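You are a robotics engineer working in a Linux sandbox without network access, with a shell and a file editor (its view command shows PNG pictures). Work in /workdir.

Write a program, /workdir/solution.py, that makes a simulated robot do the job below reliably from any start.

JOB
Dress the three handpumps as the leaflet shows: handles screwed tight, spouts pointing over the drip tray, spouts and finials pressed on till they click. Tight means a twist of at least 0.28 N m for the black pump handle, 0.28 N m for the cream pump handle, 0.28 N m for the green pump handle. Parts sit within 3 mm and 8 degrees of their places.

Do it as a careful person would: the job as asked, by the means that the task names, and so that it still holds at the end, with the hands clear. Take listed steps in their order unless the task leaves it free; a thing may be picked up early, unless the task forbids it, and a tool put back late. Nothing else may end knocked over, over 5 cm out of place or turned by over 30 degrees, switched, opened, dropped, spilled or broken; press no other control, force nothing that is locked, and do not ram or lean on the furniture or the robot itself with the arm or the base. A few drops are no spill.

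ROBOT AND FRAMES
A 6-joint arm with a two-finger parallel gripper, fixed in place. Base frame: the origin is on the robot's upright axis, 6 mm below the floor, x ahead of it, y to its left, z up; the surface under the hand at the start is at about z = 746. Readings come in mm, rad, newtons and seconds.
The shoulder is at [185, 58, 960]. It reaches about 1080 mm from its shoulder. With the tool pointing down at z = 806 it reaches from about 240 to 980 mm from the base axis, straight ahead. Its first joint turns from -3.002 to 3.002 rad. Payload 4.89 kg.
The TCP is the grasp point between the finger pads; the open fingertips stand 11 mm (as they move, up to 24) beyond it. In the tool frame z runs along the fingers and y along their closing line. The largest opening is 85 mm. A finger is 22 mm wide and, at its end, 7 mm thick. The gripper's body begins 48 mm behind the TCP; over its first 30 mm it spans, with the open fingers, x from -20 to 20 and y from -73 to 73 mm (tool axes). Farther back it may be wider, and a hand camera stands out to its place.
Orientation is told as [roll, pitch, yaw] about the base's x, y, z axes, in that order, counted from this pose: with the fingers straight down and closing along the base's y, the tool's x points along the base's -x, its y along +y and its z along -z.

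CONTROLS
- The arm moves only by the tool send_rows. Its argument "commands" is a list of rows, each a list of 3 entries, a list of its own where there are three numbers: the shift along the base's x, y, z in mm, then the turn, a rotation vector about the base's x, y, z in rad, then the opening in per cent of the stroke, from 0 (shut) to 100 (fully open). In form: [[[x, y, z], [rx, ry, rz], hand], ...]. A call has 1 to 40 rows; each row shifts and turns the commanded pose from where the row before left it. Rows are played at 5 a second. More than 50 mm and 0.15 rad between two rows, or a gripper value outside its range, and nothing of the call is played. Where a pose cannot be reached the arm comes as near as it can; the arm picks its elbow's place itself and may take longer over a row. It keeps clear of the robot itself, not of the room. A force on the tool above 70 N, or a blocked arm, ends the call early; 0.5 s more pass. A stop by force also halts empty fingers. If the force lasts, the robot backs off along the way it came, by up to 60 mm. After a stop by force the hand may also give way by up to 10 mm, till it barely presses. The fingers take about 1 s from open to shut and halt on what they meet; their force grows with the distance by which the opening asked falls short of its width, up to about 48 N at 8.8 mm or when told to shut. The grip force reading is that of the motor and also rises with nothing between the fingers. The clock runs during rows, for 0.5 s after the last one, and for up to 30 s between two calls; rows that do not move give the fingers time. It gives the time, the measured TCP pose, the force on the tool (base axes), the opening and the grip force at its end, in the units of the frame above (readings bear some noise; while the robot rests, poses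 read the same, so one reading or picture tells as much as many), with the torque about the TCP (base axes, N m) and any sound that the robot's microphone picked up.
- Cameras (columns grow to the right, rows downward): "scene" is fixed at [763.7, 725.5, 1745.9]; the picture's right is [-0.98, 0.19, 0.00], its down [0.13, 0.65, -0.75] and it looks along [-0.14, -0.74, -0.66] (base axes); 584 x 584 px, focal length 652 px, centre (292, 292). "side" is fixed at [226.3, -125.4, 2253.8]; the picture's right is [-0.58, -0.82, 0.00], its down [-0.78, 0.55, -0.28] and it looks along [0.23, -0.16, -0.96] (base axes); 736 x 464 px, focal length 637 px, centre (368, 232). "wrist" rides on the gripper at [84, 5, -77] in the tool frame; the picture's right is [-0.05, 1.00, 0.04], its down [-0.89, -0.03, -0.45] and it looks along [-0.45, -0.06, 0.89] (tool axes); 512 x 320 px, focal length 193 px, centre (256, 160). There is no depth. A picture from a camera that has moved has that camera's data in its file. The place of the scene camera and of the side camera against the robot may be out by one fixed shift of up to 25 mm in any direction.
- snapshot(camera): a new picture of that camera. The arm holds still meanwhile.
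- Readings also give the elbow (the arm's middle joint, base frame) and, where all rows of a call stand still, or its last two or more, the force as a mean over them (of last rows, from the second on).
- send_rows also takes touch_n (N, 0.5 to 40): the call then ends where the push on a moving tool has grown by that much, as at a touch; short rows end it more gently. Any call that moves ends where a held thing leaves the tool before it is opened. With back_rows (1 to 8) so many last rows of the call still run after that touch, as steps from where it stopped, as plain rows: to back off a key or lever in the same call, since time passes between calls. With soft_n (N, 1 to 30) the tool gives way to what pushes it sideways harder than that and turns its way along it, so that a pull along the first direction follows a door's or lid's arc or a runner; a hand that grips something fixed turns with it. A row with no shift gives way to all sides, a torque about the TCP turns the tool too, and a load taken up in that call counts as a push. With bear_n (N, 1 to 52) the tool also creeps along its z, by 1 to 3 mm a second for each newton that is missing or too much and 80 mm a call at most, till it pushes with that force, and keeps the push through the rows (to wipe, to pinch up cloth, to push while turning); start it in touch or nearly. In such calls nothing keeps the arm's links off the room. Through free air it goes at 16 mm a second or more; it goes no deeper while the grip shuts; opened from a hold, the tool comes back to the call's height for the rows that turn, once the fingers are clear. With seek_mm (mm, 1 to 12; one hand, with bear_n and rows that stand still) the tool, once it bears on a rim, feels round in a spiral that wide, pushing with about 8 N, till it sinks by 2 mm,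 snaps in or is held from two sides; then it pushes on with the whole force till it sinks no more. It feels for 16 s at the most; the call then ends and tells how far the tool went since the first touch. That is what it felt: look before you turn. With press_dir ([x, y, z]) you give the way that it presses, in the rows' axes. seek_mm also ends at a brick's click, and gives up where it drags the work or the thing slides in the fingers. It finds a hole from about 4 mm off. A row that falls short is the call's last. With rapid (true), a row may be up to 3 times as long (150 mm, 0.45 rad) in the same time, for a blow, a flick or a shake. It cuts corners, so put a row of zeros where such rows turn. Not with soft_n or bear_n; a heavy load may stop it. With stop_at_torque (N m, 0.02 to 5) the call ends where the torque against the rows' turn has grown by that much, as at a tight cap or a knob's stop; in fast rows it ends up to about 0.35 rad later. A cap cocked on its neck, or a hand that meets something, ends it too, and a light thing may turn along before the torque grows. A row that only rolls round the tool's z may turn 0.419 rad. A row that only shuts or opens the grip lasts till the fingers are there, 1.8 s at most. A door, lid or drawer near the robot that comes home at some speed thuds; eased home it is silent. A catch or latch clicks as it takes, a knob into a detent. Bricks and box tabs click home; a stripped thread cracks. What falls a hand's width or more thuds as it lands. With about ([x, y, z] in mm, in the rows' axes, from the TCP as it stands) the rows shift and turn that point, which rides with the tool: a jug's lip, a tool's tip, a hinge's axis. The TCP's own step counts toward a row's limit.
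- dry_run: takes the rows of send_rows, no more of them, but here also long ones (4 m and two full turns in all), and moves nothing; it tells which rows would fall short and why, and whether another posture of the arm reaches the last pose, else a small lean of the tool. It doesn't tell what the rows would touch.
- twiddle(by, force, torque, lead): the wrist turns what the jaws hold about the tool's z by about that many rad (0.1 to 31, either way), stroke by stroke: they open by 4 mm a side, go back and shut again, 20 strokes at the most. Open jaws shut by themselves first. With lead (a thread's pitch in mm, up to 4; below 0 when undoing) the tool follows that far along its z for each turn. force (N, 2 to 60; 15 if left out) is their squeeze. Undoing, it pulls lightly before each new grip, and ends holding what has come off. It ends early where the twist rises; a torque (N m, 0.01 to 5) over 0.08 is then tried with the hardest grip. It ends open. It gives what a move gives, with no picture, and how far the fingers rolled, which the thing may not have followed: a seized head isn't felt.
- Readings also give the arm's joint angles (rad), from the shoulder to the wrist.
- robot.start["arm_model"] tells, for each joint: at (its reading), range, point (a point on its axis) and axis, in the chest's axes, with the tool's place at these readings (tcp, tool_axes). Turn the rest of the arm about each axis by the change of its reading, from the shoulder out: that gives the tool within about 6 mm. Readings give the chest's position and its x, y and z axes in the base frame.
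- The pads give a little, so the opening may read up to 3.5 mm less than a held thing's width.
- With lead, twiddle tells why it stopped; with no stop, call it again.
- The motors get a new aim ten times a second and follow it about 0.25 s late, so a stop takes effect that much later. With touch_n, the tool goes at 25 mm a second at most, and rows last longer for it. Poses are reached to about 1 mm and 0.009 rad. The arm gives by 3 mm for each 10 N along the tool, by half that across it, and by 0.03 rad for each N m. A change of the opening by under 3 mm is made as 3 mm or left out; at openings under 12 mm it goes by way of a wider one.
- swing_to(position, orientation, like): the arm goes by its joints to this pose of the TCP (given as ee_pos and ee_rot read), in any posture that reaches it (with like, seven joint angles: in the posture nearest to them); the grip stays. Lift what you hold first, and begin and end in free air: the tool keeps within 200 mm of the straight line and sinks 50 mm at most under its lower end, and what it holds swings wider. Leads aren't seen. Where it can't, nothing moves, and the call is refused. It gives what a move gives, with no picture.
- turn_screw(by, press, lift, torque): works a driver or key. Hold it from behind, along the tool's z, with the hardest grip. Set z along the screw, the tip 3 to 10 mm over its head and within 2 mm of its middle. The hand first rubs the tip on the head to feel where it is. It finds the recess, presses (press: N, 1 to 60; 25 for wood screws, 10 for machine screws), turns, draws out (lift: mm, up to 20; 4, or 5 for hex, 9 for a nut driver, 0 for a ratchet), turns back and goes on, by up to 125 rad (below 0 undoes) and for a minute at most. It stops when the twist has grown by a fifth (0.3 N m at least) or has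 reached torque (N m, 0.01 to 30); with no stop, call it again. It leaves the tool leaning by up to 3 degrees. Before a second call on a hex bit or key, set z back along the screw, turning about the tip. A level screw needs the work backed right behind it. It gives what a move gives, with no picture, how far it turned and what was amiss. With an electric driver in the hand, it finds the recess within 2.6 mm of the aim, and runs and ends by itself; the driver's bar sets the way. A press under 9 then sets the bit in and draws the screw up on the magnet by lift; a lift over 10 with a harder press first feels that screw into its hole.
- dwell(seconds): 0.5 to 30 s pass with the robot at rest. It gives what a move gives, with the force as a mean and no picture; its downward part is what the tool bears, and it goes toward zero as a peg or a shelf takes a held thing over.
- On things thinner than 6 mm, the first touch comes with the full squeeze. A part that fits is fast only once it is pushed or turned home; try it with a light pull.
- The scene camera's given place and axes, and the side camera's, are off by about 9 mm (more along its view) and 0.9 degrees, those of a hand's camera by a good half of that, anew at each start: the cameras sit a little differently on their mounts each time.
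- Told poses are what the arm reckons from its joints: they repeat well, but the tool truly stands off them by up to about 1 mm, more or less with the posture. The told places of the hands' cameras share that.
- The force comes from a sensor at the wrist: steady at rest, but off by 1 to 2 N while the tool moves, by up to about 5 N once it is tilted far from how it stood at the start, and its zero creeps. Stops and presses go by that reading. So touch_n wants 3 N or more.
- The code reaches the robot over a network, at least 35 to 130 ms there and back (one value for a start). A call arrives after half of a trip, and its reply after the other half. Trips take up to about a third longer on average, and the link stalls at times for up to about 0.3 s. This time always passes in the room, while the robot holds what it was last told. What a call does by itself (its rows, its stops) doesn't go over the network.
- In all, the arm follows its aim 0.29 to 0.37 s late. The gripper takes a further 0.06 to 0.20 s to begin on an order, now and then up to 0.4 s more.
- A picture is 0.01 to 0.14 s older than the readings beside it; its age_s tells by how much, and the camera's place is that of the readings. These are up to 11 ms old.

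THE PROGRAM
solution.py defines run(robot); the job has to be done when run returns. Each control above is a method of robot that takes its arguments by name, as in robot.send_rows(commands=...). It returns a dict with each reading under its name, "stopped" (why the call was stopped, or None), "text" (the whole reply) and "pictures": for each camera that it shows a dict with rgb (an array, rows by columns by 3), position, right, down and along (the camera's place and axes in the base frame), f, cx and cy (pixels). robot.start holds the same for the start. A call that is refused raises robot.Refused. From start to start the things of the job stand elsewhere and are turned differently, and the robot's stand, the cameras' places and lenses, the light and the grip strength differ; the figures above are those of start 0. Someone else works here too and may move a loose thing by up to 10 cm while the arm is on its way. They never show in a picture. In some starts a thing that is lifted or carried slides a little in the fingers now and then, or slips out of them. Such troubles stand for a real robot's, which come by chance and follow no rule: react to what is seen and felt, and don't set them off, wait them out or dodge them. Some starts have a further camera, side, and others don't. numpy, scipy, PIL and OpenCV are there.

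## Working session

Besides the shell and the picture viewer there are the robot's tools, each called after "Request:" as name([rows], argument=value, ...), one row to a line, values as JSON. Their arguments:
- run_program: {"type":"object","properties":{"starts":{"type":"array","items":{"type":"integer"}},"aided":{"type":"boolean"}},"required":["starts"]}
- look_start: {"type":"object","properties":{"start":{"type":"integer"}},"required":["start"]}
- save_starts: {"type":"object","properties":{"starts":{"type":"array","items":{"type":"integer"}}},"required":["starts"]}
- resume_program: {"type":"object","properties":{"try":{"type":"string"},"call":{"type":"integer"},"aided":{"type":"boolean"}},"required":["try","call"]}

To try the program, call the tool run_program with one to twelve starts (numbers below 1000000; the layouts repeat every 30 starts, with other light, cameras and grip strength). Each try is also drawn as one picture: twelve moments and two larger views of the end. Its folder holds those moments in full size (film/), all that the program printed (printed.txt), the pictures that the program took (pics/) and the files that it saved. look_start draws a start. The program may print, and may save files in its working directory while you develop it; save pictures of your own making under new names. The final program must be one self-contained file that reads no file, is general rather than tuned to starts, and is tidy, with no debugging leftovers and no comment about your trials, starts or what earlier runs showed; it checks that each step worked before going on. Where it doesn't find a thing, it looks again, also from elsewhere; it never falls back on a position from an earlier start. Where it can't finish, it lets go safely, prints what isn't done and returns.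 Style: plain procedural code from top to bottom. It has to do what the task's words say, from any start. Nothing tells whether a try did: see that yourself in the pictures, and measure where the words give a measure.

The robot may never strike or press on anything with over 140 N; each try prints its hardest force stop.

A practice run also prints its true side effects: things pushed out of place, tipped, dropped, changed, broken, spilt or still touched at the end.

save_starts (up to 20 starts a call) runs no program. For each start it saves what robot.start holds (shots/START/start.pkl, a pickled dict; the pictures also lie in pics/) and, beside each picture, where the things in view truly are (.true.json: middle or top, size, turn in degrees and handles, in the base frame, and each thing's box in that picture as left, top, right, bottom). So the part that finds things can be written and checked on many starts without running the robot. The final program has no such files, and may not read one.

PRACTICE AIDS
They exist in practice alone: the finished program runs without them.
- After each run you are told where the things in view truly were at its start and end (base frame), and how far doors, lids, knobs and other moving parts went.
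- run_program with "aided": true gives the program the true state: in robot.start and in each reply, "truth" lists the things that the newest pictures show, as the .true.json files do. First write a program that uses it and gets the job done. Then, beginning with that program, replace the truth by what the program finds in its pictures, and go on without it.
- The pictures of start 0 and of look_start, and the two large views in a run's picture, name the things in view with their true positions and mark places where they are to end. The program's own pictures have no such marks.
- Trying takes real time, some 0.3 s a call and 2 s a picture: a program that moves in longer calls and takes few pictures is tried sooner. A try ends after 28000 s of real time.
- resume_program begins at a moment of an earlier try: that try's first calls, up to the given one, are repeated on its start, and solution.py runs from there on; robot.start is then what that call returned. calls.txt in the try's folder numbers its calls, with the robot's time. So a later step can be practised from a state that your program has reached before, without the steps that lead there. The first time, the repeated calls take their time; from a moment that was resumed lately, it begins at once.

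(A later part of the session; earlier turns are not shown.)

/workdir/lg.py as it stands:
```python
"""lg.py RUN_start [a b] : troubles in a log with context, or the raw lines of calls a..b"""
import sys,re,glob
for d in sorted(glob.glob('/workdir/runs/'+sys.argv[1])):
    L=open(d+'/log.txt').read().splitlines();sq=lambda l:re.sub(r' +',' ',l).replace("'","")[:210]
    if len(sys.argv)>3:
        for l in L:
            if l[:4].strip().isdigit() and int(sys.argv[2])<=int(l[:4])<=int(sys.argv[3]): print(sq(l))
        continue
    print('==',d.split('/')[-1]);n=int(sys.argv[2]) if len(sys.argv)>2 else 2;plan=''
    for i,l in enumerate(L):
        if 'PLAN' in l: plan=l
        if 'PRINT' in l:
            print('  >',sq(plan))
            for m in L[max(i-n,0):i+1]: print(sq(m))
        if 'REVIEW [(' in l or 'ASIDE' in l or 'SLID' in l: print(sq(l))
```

Request:
run_program(starts=[30,49,53,39,70,71,72,82], aided=true)

```text
start 30: the program ran to its end; ended at 1712 s after 694 calls; force stops 0; side effects: none; picture: runs/029_start30/film.png
truly, at the start (base frame, mm): drip tray middle [467.0, -302.0, 756.0], turned 40.0 degrees; drip grid middle [458.0, -592.0, 760.0], turned -41.0 degrees; pillar collar middle [632.0, -89.0, 753.0], turned -122.0 degrees; red pump clip middle [231.0, -382.0, 781.0], turned 67.0 degrees; handle ferrule middle [662.0, 54.0, 759.0], turned 118.0 degrees; pillar collar middle [522.0, -86.0, 753.0], turned -132.0 degrees; blue pump clip middle [184.0, -548.0, 781.0], turned -93.0 degrees; handle ferrule middle [830.0, -344.0, 759.0], turned -92.0 degrees; pillar collar middle [1009.0, -313.0, 753.0], turned -149.0 degrees; yellow pump clip middle [338.0, -672.0, 781.0], turned 63.0 degrees; handle ferrule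 middle [756.0, -273.0, 759.0], turned -44.0 degrees; black pump handle middle [663.0, -133.0, 761.0], turned -41.0 degrees; brass finial middle [315.0, -320.0, 760.0], turned -7.0 degrees; swan neck spout middle [165.0, -645.0, 840.0], turned -127.0 degrees; cream pump handle middle [667.0, 27.0, 762.0], turned -81.0 degrees; brass finial middle [805.0, -232.0, 760.0], turned 100.0 degrees
truly, at the end (base frame, mm): drip tray middle [625.0, -447.0, 762.0], turned -130.0 degrees; drip grid middle [624.0, -448.0, 770.0], turned 50.0 degrees; pillar collar middle [536.0, -374.0, 782.0], turned 34.0 degrees; red pump clip middle [596.0, -287.0, 852.0], turned -130.0 degrees; handle ferrule middle [469.0, -454.0, 846.0], turned 14.0 degrees; pillar collar middle [604.0, -294.0, 782.0], turned -98.0 degrees; blue pump clip middle [528.0, -366.0, 852.0], turned -131.0 degrees; handle ferrule middle [537.0, -374.0, 846.0], turned -132.0 degrees; pillar collar middle [469.0, -454.0, 782.0], turned 170.0 degrees; yellow pump clip middle [461.0, -446.0, 852.0], turned -130.0 degrees; handle ferrule middle [604.0, -294.0, 846.0], turned 97.0 degrees; black pump handle middle [604.0, -294.0, 938.0], turned -99.0 degrees; brass finial middle [604.0, -294.0, 1021.0], turned 147.0 degrees; swan neck spout middle [666.0, -346.0, 856.0], turned -130.0 degrees; cream pump handle middle [537.0, -374.0, 937.0], turned 67.0 degrees; brass finial middle [537.0, -374.0, 1020.0], turned -107.0 degrees
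Trouble: the red clip slipped out of the fingers.
Trouble: the black handle slipped out of the fingers.
The three pumps are dressed.
plinth [ 536.3 -373.2  745.4] yaw -130.0 s 0.952 real 1797

start 49: the program ran to its end; ended at 1830 s after 739 calls; force stops 0; side effects: none; picture: runs/029_start49/film.png
truly, at the start (base frame, mm): drip tray middle [461.0, -328.0, 757.0], turned -144.0 degrees; drip grid middle [350.0, -592.0, 761.0], turned -43.0 degrees; pillar collar middle [456.0, -156.0, 754.0], turned -58.0 degrees; red pump clip middle [466.0, -812.0, 784.0], turned 62.0 degrees; handle ferrule middle [917.0, -350.0, 760.0], turned -108.0 degrees; pillar collar middle [603.0, -163.0, 754.0], turned -177.0 degrees; blue pump clip middle [214.0, -624.0, 784.0], turned -65.0 degrees; handle ferrule middle [674.0, -305.0, 760.0], turned -81.0 degrees; pillar collar middle [698.0, -525.0, 754.0], turned -23.0 degrees; yellow pump clip middle [147.0, -565.0, 784.0], turned 147.0 degrees; handle ferrule middle [511.0, -107.0, 760.0], turned -70.0 degrees; black pump handle middle [727.0, -359.0, 769.0], turned -168.0 degrees; brass finial middle [931.0, -297.0, 761.0], turned -130.0 degrees; swan neck spout middle [110.0, -709.0, 850.0], turned -134.0 degrees; cream pump handle middle [771.0, -406.0, 763.0], turned 11.0 degrees; brass finial middle [732.0, -171.0, 761.0], turned -10.0 degrees
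truly, at the end (base frame, mm): drip tray middle [605.0, -516.0, 763.0], turned -133.0 degrees; drip grid middle [604.0, -515.0, 772.0], turned 47.0 degrees; pillar collar middle [590.0, -343.0, 785.0], turned -56.0 degrees; red pump clip middle [581.0, -334.0, 864.0], turned -133.0 degrees; handle ferrule middle [432.0, -514.0, 856.0], turned 99.0 degrees; pillar collar middle [511.0, -429.0, 785.0], turned -25.0 degrees; blue pump clip middle [502.0, -420.0, 864.0], turned -133.0 degrees; handle ferrule middle [591.0, -344.0, 856.0], turned -170.0 degrees; pillar collar middle [432.0, -514.0, 785.0], turned -141.0 degrees; yellow pump clip middle [423.0, -505.0, 864.0], turned -133.0 degrees; handle ferrule middle [512.0, -429.0, 856.0], turned -156.0 degrees; black pump handle middle [590.0, -343.0, 958.0], turned -8.0 degrees; brass finial middle [433.0, -513.0, 1050.0], turned 22.0 degrees; swan neck spout middle [656.0, -404.0, 868.0], turned -133.0 degrees; cream pump handle middle [511.0, -428.0, 958.0], turned -158.0 degrees; brass finial middle [511.0, -428.0, 1050.0], turned 141.0 degrees
Trouble: the black handle is not where it was put.
Trouble: the blue clip is not where it was.
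The three pumps are dressed.
plinth [ 511.3 -428.4  745.1] yaw -132.8 s 1.055 real 1815

start 53: the program ran to its end; ended at 1684 s after 682 calls; force stops 0; side effects: none; picture: runs/029_start53/film.png
truly, at the start (base frame, mm): drip tray middle [474.0, -448.0, 753.0], turned -18.0 degrees; drip grid middle [473.0, -200.0, 757.0], turned 87.0 degrees; pillar collar middle [553.0, -4.0, 751.0], turned -174.0 degrees; red pump clip middle [438.0, -728.0, 778.0], turned -131.0 degrees; handle ferrule middle [639.0, 18.0, 756.0], turned 145.0 degrees; pillar collar middle [387.0, -8.0, 751.0], turned 63.0 degrees; blue pump clip middle [712.0, -756.0, 778.0], turned 21.0 degrees; handle ferrule middle [378.0, 107.0, 756.0], turned -102.0 degrees; pillar collar middle [856.0, 90.0, 751.0], turned 163.0 degrees; yellow pump clip middle [809.0, -416.0, 778.0], turned 86.0 degrees; handle ferrule middle [478.0, 74.0, 756.0], turned 115.0 degrees; black pump handle middle [448.0, 0.0, 759.0], turned 131.0 degrees; brass finial middle [617.0, 96.0, 757.0], turned 171.0 degrees; swan neck spout middle [423.0, -606.0, 836.0], turned -81.0 degrees; cream pump handle middle [383.0, 232.0, 758.0], turned -65.0 degrees; brass finial middle [790.0, -159.0, 757.0], turned 131.0 degrees
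truly, at the end (base frame, mm): drip tray middle [719.0, -219.0, 759.0], turned -92.0 degrees; drip grid middle [720.0, -218.0, 766.0], turned -92.0 degrees; pillar collar middle [610.0, -111.0, 779.0], turned 123.0 degrees; red pump clip middle [599.0, -111.0, 848.0], turned -92.0 degrees; handle ferrule middle [611.0, -111.0, 841.0], turned 65.0 degrees; pillar collar middle [603.0, -317.0, 779.0], turned -107.0 degrees; blue pump clip middle [595.0, -214.0, 848.0], turned -92.0 degrees; handle ferrule middle [603.0, -318.0, 841.0], turned -89.0 degrees; pillar collar middle [607.0, -215.0, 779.0], turned 147.0 degrees; yellow pump clip middle [592.0, -317.0, 848.0], turned -92.0 degrees; handle ferrule middle [607.0, -214.0, 841.0], turned 83.0 degrees; black pump handle middle [610.0, -112.0, 932.0], turned 20.0 degrees; brass finial middle [610.0, -112.0, 1013.0], turned 4.0 degrees; swan neck spout middle [689.0, -114.0, 852.0], turned -92.0 degrees; cream pump handle middle [606.0, -214.0, 932.0], turned 13.0 degrees; brass finial middle [603.0, -317.0, 1013.0], turned -36.0 degrees
The three pumps are dressed.
plinth [ 606.8 -214.6  743.7] yaw -92.1 s 0.938 real 1594

start 39: the program ran to its end; ended at 1895 s after 743 calls; force stops 0; side effects: none; picture: runs/029_start39/film.png
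truly, at the start (base frame, mm): drip tray middle [474.0, -243.0, 751.0], turned -149.0 degrees; drip grid middle [450.0, -479.0, 755.0], turned -34.0 degrees; pillar collar middle [620.0, -16.0, 748.0], turned 59.0 degrees; red pump clip middle [661.0, -660.0, 776.0], turned 107.0 degrees; handle ferrule middle [758.0, 85.0, 754.0], turned -136.0 degrees; pillar collar middle [752.0, -8.0, 748.0], turned 98.0 degrees; blue pump clip middle [265.0, -662.0, 776.0], turned 42.0 degrees; handle ferrule middle [971.0, -113.0, 754.0], turned -79.0 degrees; pillar collar middle [911.0, -291.0, 748.0], turned -1.0 degrees; yellow pump clip middle [407.0, -557.0, 776.0], turned 49.0 degrees; handle ferrule middle [991.0, -179.0, 754.0], turned -8.0 degrees; black pump handle middle [617.0, -101.0, 756.0], turned 64.0 degrees; brass finial middle [1069.0, -189.0, 754.0], turned -34.0 degrees; swan neck spout middle [264.0, -556.0, 838.0], turned -134.0 degrees; cream pump handle middle [868.0, -259.0, 764.0], turned 120.0 degrees; brass finial middle [925.0, -169.0, 754.0], turned -152.0 degrees
truly, at the end (base frame, mm): drip tray middle [728.0, -378.0, 757.0], turned -130.0 degrees; drip grid middle [728.0, -377.0, 765.0], turned 50.0 degrees; pillar collar middle [705.0, -217.0, 777.0], turned -174.0 degrees; red pump clip middle [696.0, -208.0, 851.0], turned -130.0 degrees; handle ferrule middle [705.0, -216.0, 844.0], turned 162.0 degrees; pillar collar middle [636.0, -300.0, 777.0], turned 149.0 degrees; blue pump clip middle [626.0, -293.0, 851.0], turned -130.0 degrees; handle ferrule middle [635.0, -300.0, 844.0], turned 43.0 degrees; pillar collar middle [566.0, -385.0, 777.0], turned -11.0 degrees; yellow pump clip middle [557.0, -377.0, 851.0], turned -131.0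 degrees; handle ferrule middle [566.0, -385.0, 844.0], turned 147.0 degrees; black pump handle middle [705.0, -216.0, 939.0], turned 18.0 degrees; brass finial middle [636.0, -301.0, 1026.0], turned 123.0 degrees; swan neck spout middle [770.0, -270.0, 855.0], turned -129.0 degrees; cream pump handle middle [636.0, -301.0, 939.0], turned 118.0 degrees; brass finial middle [566.0, -385.0, 1026.0], turned 94.0 degrees
Trouble: the cream handle is not where it was.
Trouble: the black handle slipped out of the fingers.
The three pumps are dressed.
plinth [ 635.5 -300.2  740.1] yaw -129.6 s 0.994 real 1886

start 70: the program ran to its end; ended at 1637 s after 635 calls; force stops 0; side effects: none; picture: runs/029_start70/film.png
truly, at the start (base frame, mm): drip tray middle [386.0, -441.0, 760.0], turned -43.0 degrees; drip grid middle [536.0, -219.0, 764.0], turned -139.0 degrees; pillar collar middle [935.0, 90.0, 757.0], turned 57.0 degrees; red pump clip middle [380.0, -532.0, 785.0], turned -125.0 degrees; handle ferrule middle [812.0, -301.0, 763.0], turned -24.0 degrees; pillar collar middle [664.0, 98.0, 757.0], turned -54.0 degrees; blue pump clip middle [392.0, -783.0, 785.0], turned 92.0 degrees; handle ferrule middle [947.0, -274.0, 763.0], turned 69.0 degrees; pillar collar middle [625.0, -9.0, 757.0], turned -44.0 degrees; yellow pump clip middle [200.0, -553.0, 785.0], turned 12.0 degrees; handle ferrule middle [527.0, -98.0, 763.0], turned -88.0 degrees; black pump handle middle [857.0, -47.0, 778.0], turned -176.0 degrees; brass finial middle [738.0, 165.0, 763.0], turned 87.0 degrees; swan neck spout middle [326.0, -590.0, 844.0], turned -123.0 degrees; cream pump handle middle [700.0, -3.0, 765.0], turned -145.0 degrees; brass finial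 middle [866.0, -181.0, 763.0], turned -170.0 degrees
truly, at the end (base frame, mm): drip tray middle [684.0, -370.0, 766.0], turned -131.0 degrees; drip grid middle [683.0, -370.0, 773.0], turned 49.0 degrees; pillar collar middle [529.0, -373.0, 786.0], turned -43.0 degrees; red pump clip middle [659.0, -208.0, 856.0], turned -133.0 degrees; handle ferrule middle [599.0, -294.0, 849.0], turned -19.0 degrees; pillar collar middle [598.0, -294.0, 786.0], turned -5.0 degrees; blue pump clip middle [590.0, -286.0, 856.0], turned -132.0 degrees; handle ferrule middle [529.0, -372.0, 849.0], turned -49.0 degrees; pillar collar middle [667.0, -216.0, 786.0], turned -147.0 degrees; yellow pump clip middle [521.0, -366.0, 856.0], turned -131.0 degrees; handle ferrule middle [668.0, -216.0, 849.0], turned -110.0 degrees; black pump handle middle [667.0, -215.0, 941.0], turned 8.0 degrees; brass finial middle [667.0, -215.0, 1024.0], turned -46.0 degrees; swan neck spout middle [727.0, -269.0, 860.0], turned -133.0 degrees; cream pump handle middle [598.0, -294.0, 941.0], turned 3.0 degrees; brass finial middle [598.0, -294.0, 1024.0], turned -13.0 degrees
The three pumps are dressed.
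plinth [ 597.  -293.3  749.9] yaw -131.3 s 0.951 real 1669

start 71: the program ran to its end; ended at 2068 s after 826 calls; force stops 0; side effects: none; picture: runs/029_start71/film.png
truly, at the start (base frame, mm): drip tray middle [474.0, -402.0, 742.0], turned -129.0 degrees; drip grid middle [338.0, -693.0, 746.0], turned 148.0 degrees; pillar collar middle [448.0, -312.0, 739.0], turned -59.0 degrees; red pump clip middle [194.0, -499.0, 770.0], turned 81.0 degrees; handle ferrule middle [822.0, -387.0, 745.0], turned 128.0 degrees; pillar collar middle [616.0, -162.0, 739.0], turned -38.0 degrees; blue pump clip middle [607.0, -697.0, 770.0], turned -101.0 degrees; handle ferrule middle [969.0, -158.0, 745.0], turned 14.0 degrees; pillar collar middle [718.0, -586.0, 739.0], turned -7.0 degrees; yellow pump clip middle [358.0, -372.0, 770.0], turned 172.0 degrees; handle ferrule middle [688.0, -253.0, 745.0], turned 4.0 degrees; black pump handle middle [723.0, -209.0, 748.0], turned -146.0 degrees; brass finial middle [872.0, -450.0, 746.0], turned -71.0 degrees; swan neck spout middle [139.0, -685.0, 836.0], turned -134.0 degrees; cream pump handle middle [911.0, -124.0, 758.0], turned -71.0 degrees; brass finial middle [913.0, -466.0, 746.0], turned 138.0 degrees
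truly, at the end (base frame, mm): drip tray middle [626.0, -568.0, 748.0], turned 43.0 degrees; drip grid middle [626.0, -570.0, 757.0], turned 43.0 degrees; pillar collar middle [453.0, -556.0, 771.0], turned -76.0 degrees; red pump clip middle [614.0, -386.0, 849.0], turned -136.0 degrees; handle ferrule middle [537.0, -475.0, 842.0], turned -11.0 degrees; pillar collar middle [622.0, -395.0, 771.0], turned 108.0 degrees; blue pump clip middle [528.0, -466.0, 849.0], turned -137.0 degrees; handle ferrule middle [452.0, -556.0, 842.0], turned 162.0 degrees; pillar collar middle [536.0, -475.0, 771.0], turned -160.0 degrees; yellow pump clip middle [444.0, -546.0, 849.0], turned -137.0 degrees; handle ferrule middle [622.0, -396.0, 842.0], turned 138.0 degrees; black pump handle middle [622.0, -395.0, 944.0], turned 154.0 degrees; brass finial middle [537.0, -475.0, 1036.0], turned -88.0 degrees; swan neck spout middle [685.0, -460.0, 853.0], turned -134.0 degrees; cream pump handle middle [537.0, -475.0, 944.0], turned 152.0 degrees; brass finial middle [453.0, -556.0, 1036.0], turned -74.0 degrees
Trouble: the collar slipped out of the fingers.
Trouble: the grid is not where it was put.
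Trouble: the spout did not go into its seat.
Trouble: the spout is not where it was put.
The three pumps are dressed.
plinth [ 537.  -475.7  729.6] yaw -136.6 s 1.061 real 2081

start 72: the program ran to its end; ended at 1553 s after 614 calls; force stops 0; side effects: none; picture: runs/029_start72/film.png
truly, at the start (base frame, mm): drip tray middle [461.0, -258.0, 757.0], turned -132.0 degrees; drip grid middle [294.0, -492.0, 761.0], turned -17.0 degrees; pillar collar middle [652.0, -17.0, 754.0], turned -130.0 degrees; red pump clip middle [492.0, -562.0, 784.0], turned -83.0 degrees; handle ferrule middle [624.0, -127.0, 760.0], turned 55.0 degrees; pillar collar middle [529.0, 3.0, 754.0], turned 35.0 degrees; blue pump clip middle [222.0, -780.0, 784.0], turned 119.0 degrees; handle ferrule middle [505.0, -119.0, 760.0], turned -113.0 degrees; pillar collar middle [750.0, -185.0, 754.0], turned -106.0 degrees; yellow pump clip middle [367.0, -220.0, 784.0], turned 146.0 degrees; handle ferrule middle [801.0, -263.0, 760.0], turned 5.0 degrees; black pump handle middle [843.0, 65.0, 763.0], turned 78.0 degrees; brass finial middle [902.0, -219.0, 761.0], turned 33.0 degrees; swan neck spout middle [230.0, -572.0, 847.0], turned -136.0 degrees; cream pump handle middle [757.0, 162.0, 763.0], turned -140.0 degrees; brass finial middle [585.0, -50.0, 761.0], turned 2.0 degrees
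truly, at the end (base frame, mm): drip tray middle [651.0, -404.0, 763.0], turned -129.0 degrees; drip grid middle [650.0, -404.0, 772.0], turned -129.0 degrees; pillar collar middle [625.0, -239.0, 785.0], turned 26.0 degrees; red pump clip middle [614.0, -231.0, 860.0], turned -129.0 degrees; handle ferrule middle [625.0, -239.0, 853.0], turned 45.0 degrees; pillar collar middle [484.0, -414.0, 785.0], turned -19.0 degrees; blue pump clip middle [544.0, -319.0, 860.0], turned -129.0 degrees; handle ferrule middle [554.0, -327.0, 853.0], turned 42.0 degrees; pillar collar middle [554.0, -326.0, 785.0], turned 6.0 degrees; yellow pump clip middle [474.0, -406.0, 860.0], turned -129.0 degrees; handle ferrule middle [484.0, -414.0, 853.0], turned -33.0 degrees; black pump handle middle [624.0, -239.0, 952.0], turned -164.0 degrees; brass finial middle [554.0, -326.0, 1040.0], turned -171.0 degrees; swan neck spout middle [692.0, -292.0, 865.0], turned -127.0 degrees; cream pump handle middle [554.0, -326.0, 952.0], turned -50.0 degrees; brass finial middle [624.0, -239.0, 1040.0], turned 159.0 degrees
Trouble: the green handle is not where it was put.
The three pumps are dressed.
plinth [ 553.7 -326.1  745.7] yaw -128.9 s 1.020 real 1561

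start 82: the program ran to its end; ended at 1889 s after 725 calls; force stops 0; side effects: none; picture: runs/029_start82/film.png
truly, at the start (base frame, mm): drip tray middle [331.0, -446.0, 744.0], turned -133.0 degrees; drip grid middle [463.0, -626.0, 748.0], turned -47.0 degrees; pillar collar middle [980.0, -36.0, 741.0], turned 29.0 degrees; red pump clip middle [414.0, -926.0, 771.0], turned -43.0 degrees; handle ferrule middle [874.0, -399.0, 747.0], turned -147.0 degrees; pillar collar middle [819.0, -267.0, 741.0], turned -133.0 degrees; blue pump clip middle [252.0, -809.0, 771.0], turned 31.0 degrees; handle ferrule middle [883.0, -348.0, 747.0], turned 179.0 degrees; pillar collar middle [653.0, -166.0, 741.0], turned 178.0 degrees; yellow pump clip middle [414.0, -698.0, 771.0], turned 138.0 degrees; handle ferrule middle [848.0, -500.0, 747.0], turned -57.0 degrees; black pump handle middle [721.0, -54.0, 750.0], turned -115.0 degrees; brass finial middle [958.0, -312.0, 748.0], turned 126.0 degrees; swan neck spout middle [232.0, -658.0, 837.0], turned -126.0 degrees; cream pump handle middle [966.0, -405.0, 750.0], turned -62.0 degrees; brass finial middle [793.0, -39.0, 748.0], turned 81.0 degrees
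truly, at the end (base frame, mm): drip tray middle [718.0, -519.0, 750.0], turned -135.0 degrees; drip grid middle [717.0, -519.0, 759.0], turned -135.0 degrees; pillar collar middle [627.0, -428.0, 773.0], turned -61.0 degrees; red pump clip middle [701.0, -336.0, 851.0], turned -138.0 degrees; handle ferrule middle [545.0, -509.0, 843.0], turned -69.0 degrees; pillar collar middle [545.0, -508.0, 773.0], turned -87.0 degrees; blue pump clip middle [619.0, -418.0, 851.0], turned -135.0 degrees; handle ferrule middle [628.0, -427.0, 843.0], turned -31.0 degrees; pillar collar middle [709.0, -345.0, 773.0], turned 178.0 degrees; yellow pump clip middle [535.0, -500.0, 851.0], turned -135.0 degrees; handle ferrule middle [710.0, -345.0, 843.0], turned -147.0 degrees; black pump handle middle [710.0, -345.0, 946.0], turned -106.0 degrees; brass finial middle [544.0, -509.0, 1038.0], turned -85.0 degrees; swan neck spout middle [771.0, -410.0, 855.0], turned -140.0 degrees; cream pump handle middle [627.0, -427.0, 946.0], turned -108.0 degrees; brass finial middle [627.0, -427.0, 1038.0], turned -128.0 degrees
Trouble: the finial is not where it was.
The three pumps are dressed.
plinth [ 626.1 -427.1  732.3] yaw -135.2 s 1.061 real 1792
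```

```bash
cd /workdir && cp -r src bak/6; grep -E "spout" runs/029_start82/log.txt | sed "s/  */ /g" | cut -c1-170 | head -40
```

```text
 143 380.6 FILL spout (-110, 55, 30.5)
 143 380.6 PLAN spout seat c9 39/39 hold (0, 0, 38) open 29/27 r 662 cpu 20
 146 407.6 check spout moved(tool) [ 0.3 -0.5 1.1] [-0.7 -0.4 -0.9] edge 0.69 paint 0.92 TRUE-est(tool) [-0.8 0.9 -0.5] tilt 2/2 yaw -3
 149 417.2 check spout moved(tool) [-0.1 -0.1 -0.1] [-0.1 -0.1 -0.3] edge 0.69 paint 0.84 TRUE-est(tool) [-0.7 1.1 -0.3] tilt 2/1 yaw -3
 160 435.6 inhand spout moved(tool) [0. 0. 0.] [0. 0. 0.] edge 0.66 paint 0.76 TRUE-est(tool) [-1.1 0.7 -0.5] tilt 0/0 yaw -2
 162 438.3 inhand spout moved(tool) [ 0. -0. 0.] [0. 0. 0.] edge 0.63 paint 0.62 TRUE-est(tool) [-1.3 1.3 -0.7] tilt 1/0 yaw -3
 170 465.9 INSERTED spout [ 1.6 -1. -0.1] [ 0.1 -1.9 0.6]
 174 471.2 stayed spout moved(tool) [0. 0. 0.] [0. 0. 0.] edge 0.60 paint 0.69 TRUE-est(tool) [ 0.6 1.1 -2.2] tilt 0/0 yaw -5
 174 471.2 FILL spout (0, 55, 30.5)
 174 471.2 PLAN spout seat c12 33/34 hold (0, 0, 38) open 29/27 r 749 cpu 18
 177 497.1 check spout moved(tool) [ 1.1 -0.7 1.1] [-0.4 -0.2 0.1] edge 0.56 paint 0.88 
 180 506.7 check spout moved(tool) [ 0.3 -0.4 0.5] [-0.3 -0.3 -0.4] edge 0.66 paint 0.72 
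 189 521.0 SLID spout [-3. -0. 2.1] 
 189 521.0 inhand spout moved(tool) [-3. -0. 2.1] [ 0. 4.4 -0. ] edge 0.60 paint 0.74 
 191 523.8 inhand spout moved(tool) [0. 0. 0.] [0. 0. 0.] edge 0.63 paint 0.69 
 195 529.3 inhand spout moved(tool) [0. 0. 0.] [0. 0. 0.] edge 0.62 paint 0.52 
 204 550.4 INSERTED spout [1.6 0.8 0.4] [ 0.4 -0.9 1.8]
 208 556.1 stayed spout moved(tool) [0. 0. 0.] [0. 0. 0.] edge 0.57 paint 0.68 
 208 556.1 FILL spout (110, 55, 30.5)
 208 556.1 PLAN spout seat c13 24-/25- hold (0, 0, 90) open 29/27 r 841 cpu 11
 211 577.8 check spout moved(tool) [-0. -0.3 -0. ] [-0.2 0.2 -0.3] edge 0.68 paint 0.86 
 213 584.0 check spout moved(tool) [-0.1 -0.6 -0. ] [ 0.5 -0.1 -0.8] edge 0.53 paint 0.66 
 223 598.3 inhand spout moved(tool) [0. 0. 0.] [0. 0. 0.] edge 0.60 paint 0.68 
 225 601.0 inhand spout moved(tool) [-0. 0. 0.] [-0. -0. -0.] edge 0.58 paint 0.62 
 233 613.3 INSERTED spout [0.2 0.7 0.4] [-0.2 -0.2 0.1]
 237 618.1 stayed spout moved(tool) [0. 0. 0.] [0. 0. 0.] edge 0.57 paint 0.84 
 724 1883.6 INSPECT [('tray', 0.48), ('grid', 0.61), ('spout', 0.5), ('spout', 0.51), ('spout', 0.57), ('collar', 0.71), ('collar', 0.6), ('collar', 0.62), ('red clip', 0
```

```bash
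cd /workdir && python3 lg.py '029_start*' 2 | cut -c1-180
```

```text
== 029_start30
  >  230 562.6 PLAN red clip seat c0 0/0 hold (0, -35.5, 52) open 21/19 r 433 cpu 0
 239 581.8 . (3, array([ 0., 0., 60.])) p [251.4, -389.5, 899.3] F [0.4, -0.4, -0.7] T [0.03, 0.09, 0.0] w 3.6 
 240 585.7 . (33, array([326.9, 118.8, 61.7])) p [449.6, -339.4, 898.9] F [0.1, -0.3, 0.6] T [0.03, 0.06, 0.0] w 0.0 stopped in row 17: the held thing left the tool; the commanded 
 240 585.7 PRINT Trouble: the red clip slipped out of the fingers.
 249 604.2 REVIEW [(red clip, [418.0, -329.0, 781.0], 0.56)]
 302 749.7 SLID yellow clip [-0.6 -0. 5.9] TRUE-est(tool) [ 0.5 0.3 -3.2] tilt 1/0 yaw -0
  >  376 915.9 PLAN black handle seat c13 24-/64 hold (0, 0, 90) open 50/48 r 611 cpu 7
 385 939.0 . (2, array([0., 0., 0.])) p [655.7, -143.5, 773.1] F [0.3, 1.3, 0.7] T [-0.1, 0.07, -0.05] w 34.3 
 386 941.0 . (8, array([ 0., 0., 30.])) p [656.4, -144.0, 803.7] F [-1.4, 2.7, 12.7] T [-0.05, 0.05, -0.03] w 0.0 stopped in row 7: the held thing left the tool; the commanded pose
 386 941.0 PRINT Trouble: the black handle slipped out of the fingers.
 395 958.6 REVIEW [(black handle, [666.0, -136.0, 762.0], 0.64)]
  >  649 1605.9 PLAN finial seat c16 45-/45- hold (0, 0, 8) open 32/39 r 794 cpu 18
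 693 1707.2 INSPECT [(tray, 0.62), (grid, 0.65), (spout, 0.55), (spout, 0.51), (spout, 0.5), (collar, 0.62), (collar, 0.56), (collar, 0.57), (red clip, 0.43), (blue clip, 0.43), (y
 694 1711.8 . (17, array([-262. , 144.9, 122.4])) p [214.5, -390.4, 1175.5] F [2.0, 0.1, 0.6] T [-0.03, 0.3, 0.03] w 85.1 
 694 1711.8 PRINT The three pumps are dressed.
== 029_start39
 34 100.9 PLAN finial ASIDE c8 33-/33- hold (0, 0, 8) open 42/40 r 1022 cpu 11
 58 173.3 PLAN finial ASIDE c40 33/33 hold (0, 0, 13) open 42/40 r 1017 cpu 20
 80 244.8 PLAN cream handle ASIDE c5 0/10 hold (0, 0, 65) open 47/45 r 837 cpu 16
 115 340.1 SLID tray [0. 0.1 2.4] TRUE-est(tool) [ 1.1 -0.9 -2.3] tilt 0/0 yaw 180
  >  176 467.8 PLAN spout seat c9 39/39 hold (0, 0, 38) open 28/26 r 667 cpu 15
 181 499.8 . (2, array([ 0.6, -0.8, -0.4])) {touch_n: 6} p [314.5, -616.6, 817.3] F [-1.6, 0.8, 0.0] T [-0.05, -0.13, -0.19] w 29.1 
 182 499.8 check spout moved(tool) [-0.1 -0. -0.2] [ 0.1 -0.1 -0.1] edge 0.56 paint 0.87 
 182 499.8 PRINT Trouble: the cream handle is not where it was.
 305 808.8 PLAN collar ASIDE c2 0/0 hold (0, 0, 5) open 72/70 r 899 cpu 15
 405 1046.2 SLID yellow clip [ 1. -0.1 9.2] TRUE-est(tool) [-0.8 0.1 5.2] tilt 0/4 yaw 1
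  >  478 1214.8 PLAN black handle seat c14 28-/64 hold (0, 0, 110) open 55/53 r 593 cpu 11
 489 1248.6 . (5, array([ 0. , 0. , 115.7])) p [642.9, -108.2, 918.5] F [-0.9, -0.8, -2.3] T [0.01, -0.11, -0.08] w 36.0 
 490 1251.2 . (24, array([ 52.4, -119.5, 99.9])) p [666.1, -158.7, 944.9] F [-1.1, -0.3, -0.6] T [0.06, -0.1, -0.09] w 0.0 stopped in row 10: the held thing left the tool; the comm
 490 1251.2 PRINT Trouble: the black handle slipped out of the fingers.
 499 1270.7 REVIEW [(black handle, [714.0, -16.0, 757.0], 0.52)]
  >  710 1831.5 PLAN finial seat c7 39/39 hold (0, 0, 8) open 42/40 r 879 cpu 4
 742 1891.3 . (1, array([ 0. , 0. , 24.3])) p [578.3, -472.2, 1054.7] F [-1.3, 0.7, -0.1] T [0.01, -0.08, -0.15] w 85.2 
 743 1895.3 . (16, array([-194.1, 205.4, 115.2])) p [384.0, -267.3, 1170.1] F [-0.5, -0.5, -0.5] T [0.1, -0.08, 0.05] w 85.2 
 743 1895.3 PRINT The three pumps are dressed.
== 029_start49
 34 102.0 PLAN ferrule ASIDE c7 0/0 hold (0, 0, 14) open 36/43 r 686 cpu 36
 48 163.9 SLID ferrule [-0.3 0.1 5.9] TRUE-est(tool) [ 0.2 0.2 -1.4] tilt 1/0 yaw -82
 63 196.5 PLAN black handle ASIDE c4 0/7 hold (0, 0, 126) open 58/56 r 729 cpu 7
  >  63 196.5 PLAN black handle ASIDE c4 0/7 hold (0, 0, 126) open 58/56 r 729 cpu 7
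 79 241.8 . (6, array([ 0., 0., 45.])) p [299.0, -713.1, 822.8] F [-0.3, 0.9, 0.0] T [-0.13, -0.02, -0.01] w 56.8 
 80 241.8 stayed black handle moved(tool) [0. 0. 0.] [0. 0. 0.] edge 0.27 paint 0.83 TRUE-est(tool) [0.7 3.5 0. ] tilt 87/87 yaw 0
 80 241.8 PRINT Trouble: the black handle is not where it was put.
 87 256.3 REVIEW [(black handle, [327.0, -748.0, 764.0], 0.71)]
  >  130 346.5 PLAN spout seat c9 39/39 hold (0, 0, 38) open 29/27 r 681 cpu 12
 136 375.8 . (2, array([-0.1, 0.7, 0.6])) {touch_n: 6} p [92.8, -680.4, 826.4] F [-2.1, 2.1, -0.7] T [-0.23, -0.23, 0.23] w 28.4 
 137 375.8 check spout moved(tool) [-0. -0. -0.2] [ 0.1 -0. 0.1] edge 0.62 paint 0.82 TRUE-est(tool) [ 0. -0.8 -2.3] tilt 2/2 yaw 2
 137 375.8 PRINT Trouble: the blue clip is not where it was.
 303 799.2 PLAN collar ASIDE c1 12-/12- hold (0, 0, 5) open 75/73 r 823 cpu 12
  >  712 1769.7 PLAN finial seat c2 12/12 hold (0, 0, 8) open 44/42 r 918 cpu 1
 738 1824.4 INSPECT [(tray, 0.6), (grid, 0.64), (spout, 0.53), (spout, 0.44), (spout, 0.48), (collar, 0.64), (collar, 0.58), (collar, 0.57), (red clip, 0.49), (blue clip, 0.38), (y
 739 1829.6 . (20, array([ -2. , 364.9, 71.1])) p [434.5, -190.3, 1174.4] F [0.8, 2.1, 1.0] T [-0.24, 0.11, -0.02] w 85.2 
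 739 1829.6 PRINT The three pumps are dressed.
== 029_start53
 35 108.0 PLAN finial ASIDE c0 0/0 hold (0, 0, 8) open 41/39 r 747 cpu 26
 70 231.4 SLID tray [0. 0. 2.8] TRUE-est(tool) [-2.7 -0.5 -2. ] tilt 1/0 yaw -180
 254 633.8 PLAN black handle ASIDE c0 0/1 hold (0, 0, 110) open 53/51 r 409 cpu 6
 321 804.1 PLAN blue clip ASIDE c11 24/24 hold (0, 0, 9) open 42/40 r 987 cpu 3
  >  651 1613.3 PLAN finial seat c3 24-/24- hold (0, 0, 8) open 41/39 r 659 cpu 2
 681 1676.5 INSPECT [(tray, 0.69), (grid, 0.68), (spout, 0.58), (spout, 0.5), (spout, 0.54), (collar, 0.62), (collar, 0.59), (collar, 0.57), (red clip, 0.49), (blue clip, 0.48), (y
 682 1684.2 . (32, array([-234.4, 579.5, 168.2])) p [433.4, 192.2, 1173.6] F [0.1, 0.2, 0.0] T [0.0, 0.0, 0.02] w 85.2 
 682 1684.2 PRINT The three pumps are dressed.
== 029_start70
 331 813.9 PLAN ferrule ASIDE c9 39/39 hold (0, 0, 14) open 42/40 r 923 cpu 33
  >  606 1561.4 PLAN finial seat c15 58-/58- hold (0, 0, 8) open 41/39 r 820 cpu 15
 634 1632.6 INSPECT [(tray, 0.61), (grid, 0.68), (spout, 0.52), (spout, 0.46), (spout, 0.51), (collar, 0.57), (collar, 0.57), (collar, 0.59), (red clip, 0.5), (blue clip, 0.49), (y
 635 1636.8 . (15, array([-133.4, 179.7, 115.7])) p [393.8, -255.2, 1179.8] F [0.0, 0.8, 0.0] T [-0.13, 0.0, 0.02] w 84.7 
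 635 1636.8 PRINT The three pumps are dressed.
== 029_start71
 34 97.0 PLAN collar ASIDE c0 0/0 hold (0, 0, 5) open 75/73 r 881 cpu 17
  >  34 97.0 PLAN collar ASIDE c0 0/0 hold (0, 0, 5) open 75/73 r 881 cpu 17
 42 132.0 . (3, array([ 0. , 0. , 61.5])) p [717.4, -584.8, 843.4] F [0.2, 0.1, -1.3] T [0.0, 0.05, 0.01] w 56.8 
 43 134.5 . (22, array([-432.8, 35.8, 0. ])) p [544.4, -583.2, 897.4] F [1.1, 0.1, 0.3] T [-0.01, 0.15, 0.0] w 15.3 stopped in row 9: the held thing left the tool; the commanded po
 43 134.5 PRINT Trouble: the collar slipped out of the fingers.
 83 221.8 REVIEW [(collar, [614.0, -585.0, 744.0], 0.41)]
 83 221.8 PLAN collar ASIDE c1 2/4 hold (0, 0, 5) open 75/73 r 805 cpu 7
 116 325.3 SLID tray [-0. -0.1 8.5] TRUE-est(tool) [-2. 0.5 -3. ] tilt 1/0 yaw 180
 119 328.8 SLID tray [ 0. 0.3 -2.1] TRUE-est(tool) [-1.1 0.2 -1.5] tilt 0/0 yaw 180
 121 333.4 SLID tray [-0. -0.2 2.1] TRUE-est(tool) [-1.9 0.4 -3.3] tilt 1/0 yaw 180
  >  130 353.8 PLAN grid seat c1 0/0 hold (-55, 0, 23) open 31/29 r 794 cpu 0
 151 399.8 . (6, array([ 0., 0., 45.])) p [582.9, -609.4, 828.9] F [0.3, 0.0, -0.1] T [0.04, 0.04, 0.03] w 28.8 
 152 399.8 stayed grid moved(tool) [0. 0. 0.] [0. 0. 0.] edge 0.30 paint 0.97 TRUE-est(tool) [-1.1 -0.1 -1.7] tilt 0/0 yaw -0
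 152 399.8 PRINT Trouble: the grid is not where it was put.
 159 414.6 REVIEW [(grid, [624.0, -569.0, 761.0], 0.79)]
 204 531.3 SLID spout [-3.1 0. 2.1] 
 261 657.4 SLID spout [-3.2 0. 3.7] 
  >  220 553.5 PLAN spout seat c13 24-/25- hold (0, 0, 90) open 29/27 r 853 cpu 10
 267 668.3 . (8, array([ 0. , 0. , 31.7])) p [488.8, -594.0, 900.3] F [-1.0, 0.7, -0.1] T [-0.03, 0.0, 0.01] w 10.4 
 267 668.3 INSERTED spout [ 0.5 -0.1 35.2] [-0.2 -0.1 -0.1]
 267 668.3 PRINT Trouble: the spout did not go into its seat.
  >  220 553.5 PLAN spout seat c13 24-/25- hold (0, 0, 90) open 29/27 r 853 cpu 10
 276 686.6 . (6, array([ -0.2, -24.8, 37.5])) p [115.6, -692.6, 886.7] F [-0.5, -0.1, -1.4] T [0.16, -0.06, -0.04] w 26.0 
 277 686.6 stayed spout moved(tool) [0. 0. 0.] [0. 0. 0.] edge 0.36 paint 0.35 
 277 686.6 PRINT Trouble: the spout is not where it was put.
 314 772.9 REVIEW [(spout, [163.0, -574.0, 742.0], 0.48)]
 314 772.9 PLAN spout ASIDE c23 33/53- hold (0, 0, 56) open 29/27 r 611 cpu 25
 363 921.2 SLID spout [-3.7 -0. 3.2] 
 668 1651.1 PLAN green handle ASIDE c9 19/21 hold (0, 0, 110) open 57/55 r 982 cpu 14
 691 1712.8 REVIEW [(green handle, [659.0, -175.0, 749.0], 0.55)]
  >  793 1998.9 PLAN finial seat c13 45/45 hold (0, 0, 8) open 44/42 r 969 cpu 3
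 825 2062.8 INSPECT [(tray, 0.57), (grid, 0.61), (spout, 0.48), (spout, 0.42), (spout, 0.46), (collar, 0.53), (collar, 0.53), (collar, 0.46), (red clip, 0.4), (blue clip, 0.34), (y
 826 2067.5 . (18, array([-241.1, 240.1, 82.8])) p [222.0, -388.0, 1159.4] F [0.2, 0.3, -0.4] T [-0.02, 0.04, -0.01] w 85.3 
 826 2067.5 PRINT The three pumps are dressed.
== 029_start72
 34 99.8 PLAN green handle ASIDE c34 0/0 hold (0, 0, 168) open 18/25 r 614 cpu 52
  >  34 99.8 PLAN green handle ASIDE c34 0/0 hold (0, 0, 168) open 18/25 r 614 cpu 52
 50 170.4 . (6, array([ 0., 0., 45.])) p [419.0, -640.6, 826.3] F [-0.5, 0.4, -0.6] T [-0.04, -0.08, -0.01] w 24.5 
 51 170.4 stayed green handle moved(tool) [0. 0. 0.] [0. 0. 0.] edge 0.32 paint 0.81 
 51 170.4 PRINT Trouble: the green handle is not where it was put.
 58 185.3 REVIEW [(green handle, [493.0, -688.0, 764.0], 0.67)]
 113 310.4 SLID spout [-3.7 0. 3.2] TRUE-est(tool) [ 2.7 -1.6 -5.1] tilt 1/6 yaw 1
  >  581 1477.8 PLAN finial seat c13 45-/45- hold (0, 0, 8) open 34/41 r 790 cpu 8
 613 1548.2 INSPECT [(tray, 0.54), (grid, 0.66), (spout, 0.53), (spout, 0.48), (spout, 0.56), (collar, 0.65), (collar, 0.63), (collar, 0.58), (red clip, 0.55), (blue clip, 0.47), (
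 614 1552.8 . (16, array([-205.6, 137. , 85. ])) p [301.8, -343.9, 1175.2] F [-0.4, 0.6, -0.1] T [-0.06, -0.08, 0.01] w 84.7 
 614 1552.8 PRINT The three pumps are dressed.
== 029_start82
 34 100.2 PLAN ferrule ASIDE c1 12/12 hold (0, 0, 14) open 45/43 r 929 cpu 11
 56 158.2 PLAN finial ASIDE c9 39-/39- hold (0, 0, 8) open 44/42 r 1003 cpu 15
 79 224.8 PLAN cream handle ASIDE c7 28-/27- hold (0, 0, 110) open 57/55 r 971 cpu 13
 189 521.0 SLID spout [-3. -0. 2.1] 
  >  655 1736.0 PLAN finial seat c0 0/0 hold (0, 0, 8) open 44/42 r 733 cpu 2
 659 1748.7 . (19, array([ 0.3, -0.6, -84.5])) {touch_n: 6} p [791.7, -39.8, 760.4] F [0.5, 0.1, -0.7] T [0.0, 0.06, 0.04] w 42.9 
 660 1748.7 check finial moved(tool) [-0. 0. 0.] [ 0. -0. 0.] edge 0.20 paint 0.08 
 660 1748.7 PRINT Trouble: the finial is not where it was.
 669 1766.7 REVIEW [(finial, [821.0, 51.0, 748.0], 0.68)]
  >  694 1821.7 PLAN finial seat c5 33/33 hold (0, 0, 8) open 44/42 r 946 cpu 2
 724 1883.6 INSPECT [(tray, 0.48), (grid, 0.61), (spout, 0.5), (spout, 0.51), (spout, 0.57), (collar, 0.71), (collar, 0.6), (collar, 0.62), (red clip, 0.46), (blue clip, 0.41), (ye
 725 1889.1 . (21, array([-346.7, 175.9, 69.3])) p [216.7, -390.3, 1162.1] F [0.7, -1.1, 0.3] T [0.17, 0.11, 0.04] w 85.3 
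 725 1889.1 PRINT The three pumps are dressed.
```

```bash
cd /workdir && for r in runs/02[4-9]_start*; do echo -n "$(basename $r): "; grep -E "(check|inhand|stayed) spout.*TRUE|INSERTED spout" $r/log.txt | awk '{ if ($3=="INSERTED") {l=$NF} else {printf "%s%s ", substr($3,1,1), $NF; if ($3=="stayed") printf "(ins %s ", l}}'; echo; done; sed -n 20,140p src/b_fit.py
```

```text
024_start30: c0 c0 i-0 i0 s1 (ins 0.5] 
024_start40: c-0 c-0 i-1 i-0 s-1 (ins 0.3] 
024_start41: c-1 c-1 i-1 i-1 s-1 (ins 0.4] 
024_start42: c2 c2 i2 i2 s3 (ins 1.2] 
024_start45: c1 c1 i2 i2 s2 (ins 0.1] 
024_start49: 
024_start52: c-2 c-2 i-2 i-2 i-1 s-2 (ins -0.3] 
024_start53: c0 c0 i-0 i-0 s0 (ins -0.2] 
025_start41: 
026_start41: 
027_start41: 
028_start61: c0 c0 c-20 c-6 i-0 i-0 s-0 (ins -0.1] 
028_start66: c-2 c-3 c-7 c-6 i1 i1 i-0 s-0 (ins -0.2] 
028_start78: c-1 c-1 c2 c2 i3 i3 s3 (ins ] 
028_start80: c2 c2 c0 c0 i0 i0 s0 (ins 0.2] 
029_start30: c-0 c0 i1 i1 s0 (ins -0.3] 
029_start39: c-1 c-1 i1 i1 s1 (ins -0.3] 
029_start49: c2 c2 c-0 c-0 i-1 i-1 s-0 (ins 0.3] 
029_start53: c0 c1 i-0 i0 s0 (ins ] 
029_start70: c-0 c-0 i-1 i-2 s-2 (ins -0.1] 
029_start71: c2 c2 i2 i3 s3 (ins -0.1] 
029_start72: c2 c2 i1 i2 i2 s2 (ins 0.1] 
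029_start82: c-3 c-3 i-2 i-3 s-5 (ins 0.6] 
def name(thing):
    return " ".join(filter(None, (thing["colour"], thing["kind"])))


def size(thing):
    """All things but the leaflet are larger or smaller by one common factor."""
    return thing.get("size", WORLD["size"])


def spot(thing, points):
    """Points of a thing's nominal shape in the base frame."""
    return carry(thing["pose"], np.asarray(points) * size(thing))


def middle(thing):
    return spot(thing, thing["shape"]["middle"])


def skin(thing):
    return spot(thing, thing["shape"]["skin"])


def neighbours(thing):
    return [t for t in WORLD["things"] if t is not thing and t["pose"] is not None]


def depth_in(thing, points):
    """How deep the points lie in a thing; below zero outside it."""
    shape = thing["shape"]
    local = carry(inverse(thing["pose"]), points) / size(thing)
    return -np.maximum.reduceat(shape["planes"][:, :3] @ local.T + shape["planes"][:, 3:], shape["first"]).min(0)


def camera(view):
    return view["told"] @ WORLD["mount"]


def project(view, points):
    """Pixels and depths of points."""
    local = carry(inverse(camera(view)), points)
    return local[..., :2] * (view["f"] / np.maximum(local[..., 2:], 1.0)) + view["centre"], local[..., 2]


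def sample(image, pixels):
    """Values of an image at a grid of pixels; zero outside."""
    return cv2.remap(image, np.clip(pixels, -9, 9999).astype(np.float32), None, cv2.INTER_LINEAR)


def gradients(rgb):
    """Slopes of brightness and of two hues, relative to the light there."""
    mixed = rgb @ np.array([[0.3, 0.9, -0.55], [0.55, 0, 1.1], [0.15, -0.9, -0.55]], np.float32)
    mixed = cv2.GaussianBlur(mixed, (0, 0), 0.6)
    light = 8 * (cv2.blur(mixed[..., 0], (19, 19))[..., None] + 30)
    return cv2.Sobel(mixed, -1, 1, 0) / light, cv2.Sobel(mixed, -1, 0, 1) / light


def make_view(picture):
    axes = Rotation.from_matrix(np.stack([picture["right"], picture["down"], picture["along"]], 1)).as_matrix()
    rgb = np.asarray(picture["rgb"], np.float32)
    return dict(rgb=rgb, slopes=gradients(rgb), told=pose(picture["position"], axes), f=picture["f"],
                centre=np.array([picture["cx"], picture["cy"]]) - 0.5,
                free=np.pad(np.ones(np.array(rgb.shape[:2]) - 8, np.float32), 4))


def likeness(rgb, paint):
    """How well colours suit a paint, from 0 to 1."""
    if paint == "hole":
        return 1 - likeness(rgb, "brass")
    tones = np.log(rgb / WORLD["grey"] + 8) @ np.array([[1, 0, 1 / 3], [-1, 1, 1 / 3], [0, -1, 1 / 3]])
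    off = (((tones - PAINTS[paint][:3]) / PAINTS[paint][3:]) ** 2).sum(-1)
    return (1 / (1 + (off / 4) ** 3)).astype(np.float32)


def hidden_by(thing, eye, points):
    """Which points the thing hides from the eye."""
    back, shape = inverse(thing["pose"]), thing["shape"]
    eye, points = carry(back, eye) / size(thing), carry(back, points) / size(thing)
    normals = shape["planes"][:, :3]
    rate = normals @ (points - eye).T.astype(np.float32) + np.float32(1e-6)
    t = -(normals @ eye + shape["planes"][:, 3] + 0.3).astype(np.float32)[:, None] / rate
    enter = np.maximum.reduceat(np.where(rate < 0, t, 0), shape["first"])
    leave = np.minimum.reduceat(np.where(rate > 0, t, 1), shape["first"])
    return (np.maximum(enter, 0) < np.minimum(leave, 1)).any(0)


def in_sight(view, points, things):
    """Indices of the points that a picture shows, with these things in the way."""
    eye = camera(view)[:3, 3]
    pixels, depth = project(view, points)
    index = np.flatnonzero((sample(view["free"], pixels[None])[0] > 0.99) & (depth > 10))
    rays = unit(points - eye)
    for thing in things:
        to = middle(thing) - eye
        near = index[to @ to - (rays[index] @ to) ** 2 < (thing["shape"]["radius"] * size(thing)) ** 2]
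        if len(near):
            index = np.setdiff1d(index, near[hidden_by(thing, eye, points[near])], assume_unique=True)
    return index


def contour(thing, eye):
    """Indices of the edge samples that bound the thing, or are creases, as seen from the eye."""
    edges = thing["shape"]["edges"]
    sight = carry(inverse(thing["pose"]), eye) / size(thing) - edges[:, :3]
    a, b = (sight * edges[:, 6:9]).sum(1) > 0, (sight * edges[:, 9:12]).sum(1) > 0
    return np.flatnonzero((a != b) | (a & b & (edges[:, 12] > 0)))


def outline(thing, view, others):
    """Indices of the thing's edge samples that a picture should show."""
    index = contour(thing, camera(view)[:3, 3])
    return index[in_sight(view, spot(thing, thing["shape"]["edges"][index, :3]), [thing] + others)]


def edge_offsets(thing, view, index, reach):
    """For outline samples: the points, how their pixels move with them, the way to the nearest edge, its clarity, their weight.

    Close to the camera a millimetre counts as one pixel, as the shapes are no truer than that.
    """
    edges = thing["shape"]["edges"][index]
    points = spot(thing, edges[:, :3])
    pixels, depth = project(view, points)grep: runs/025_start41/log.txt: No such file or directory
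```

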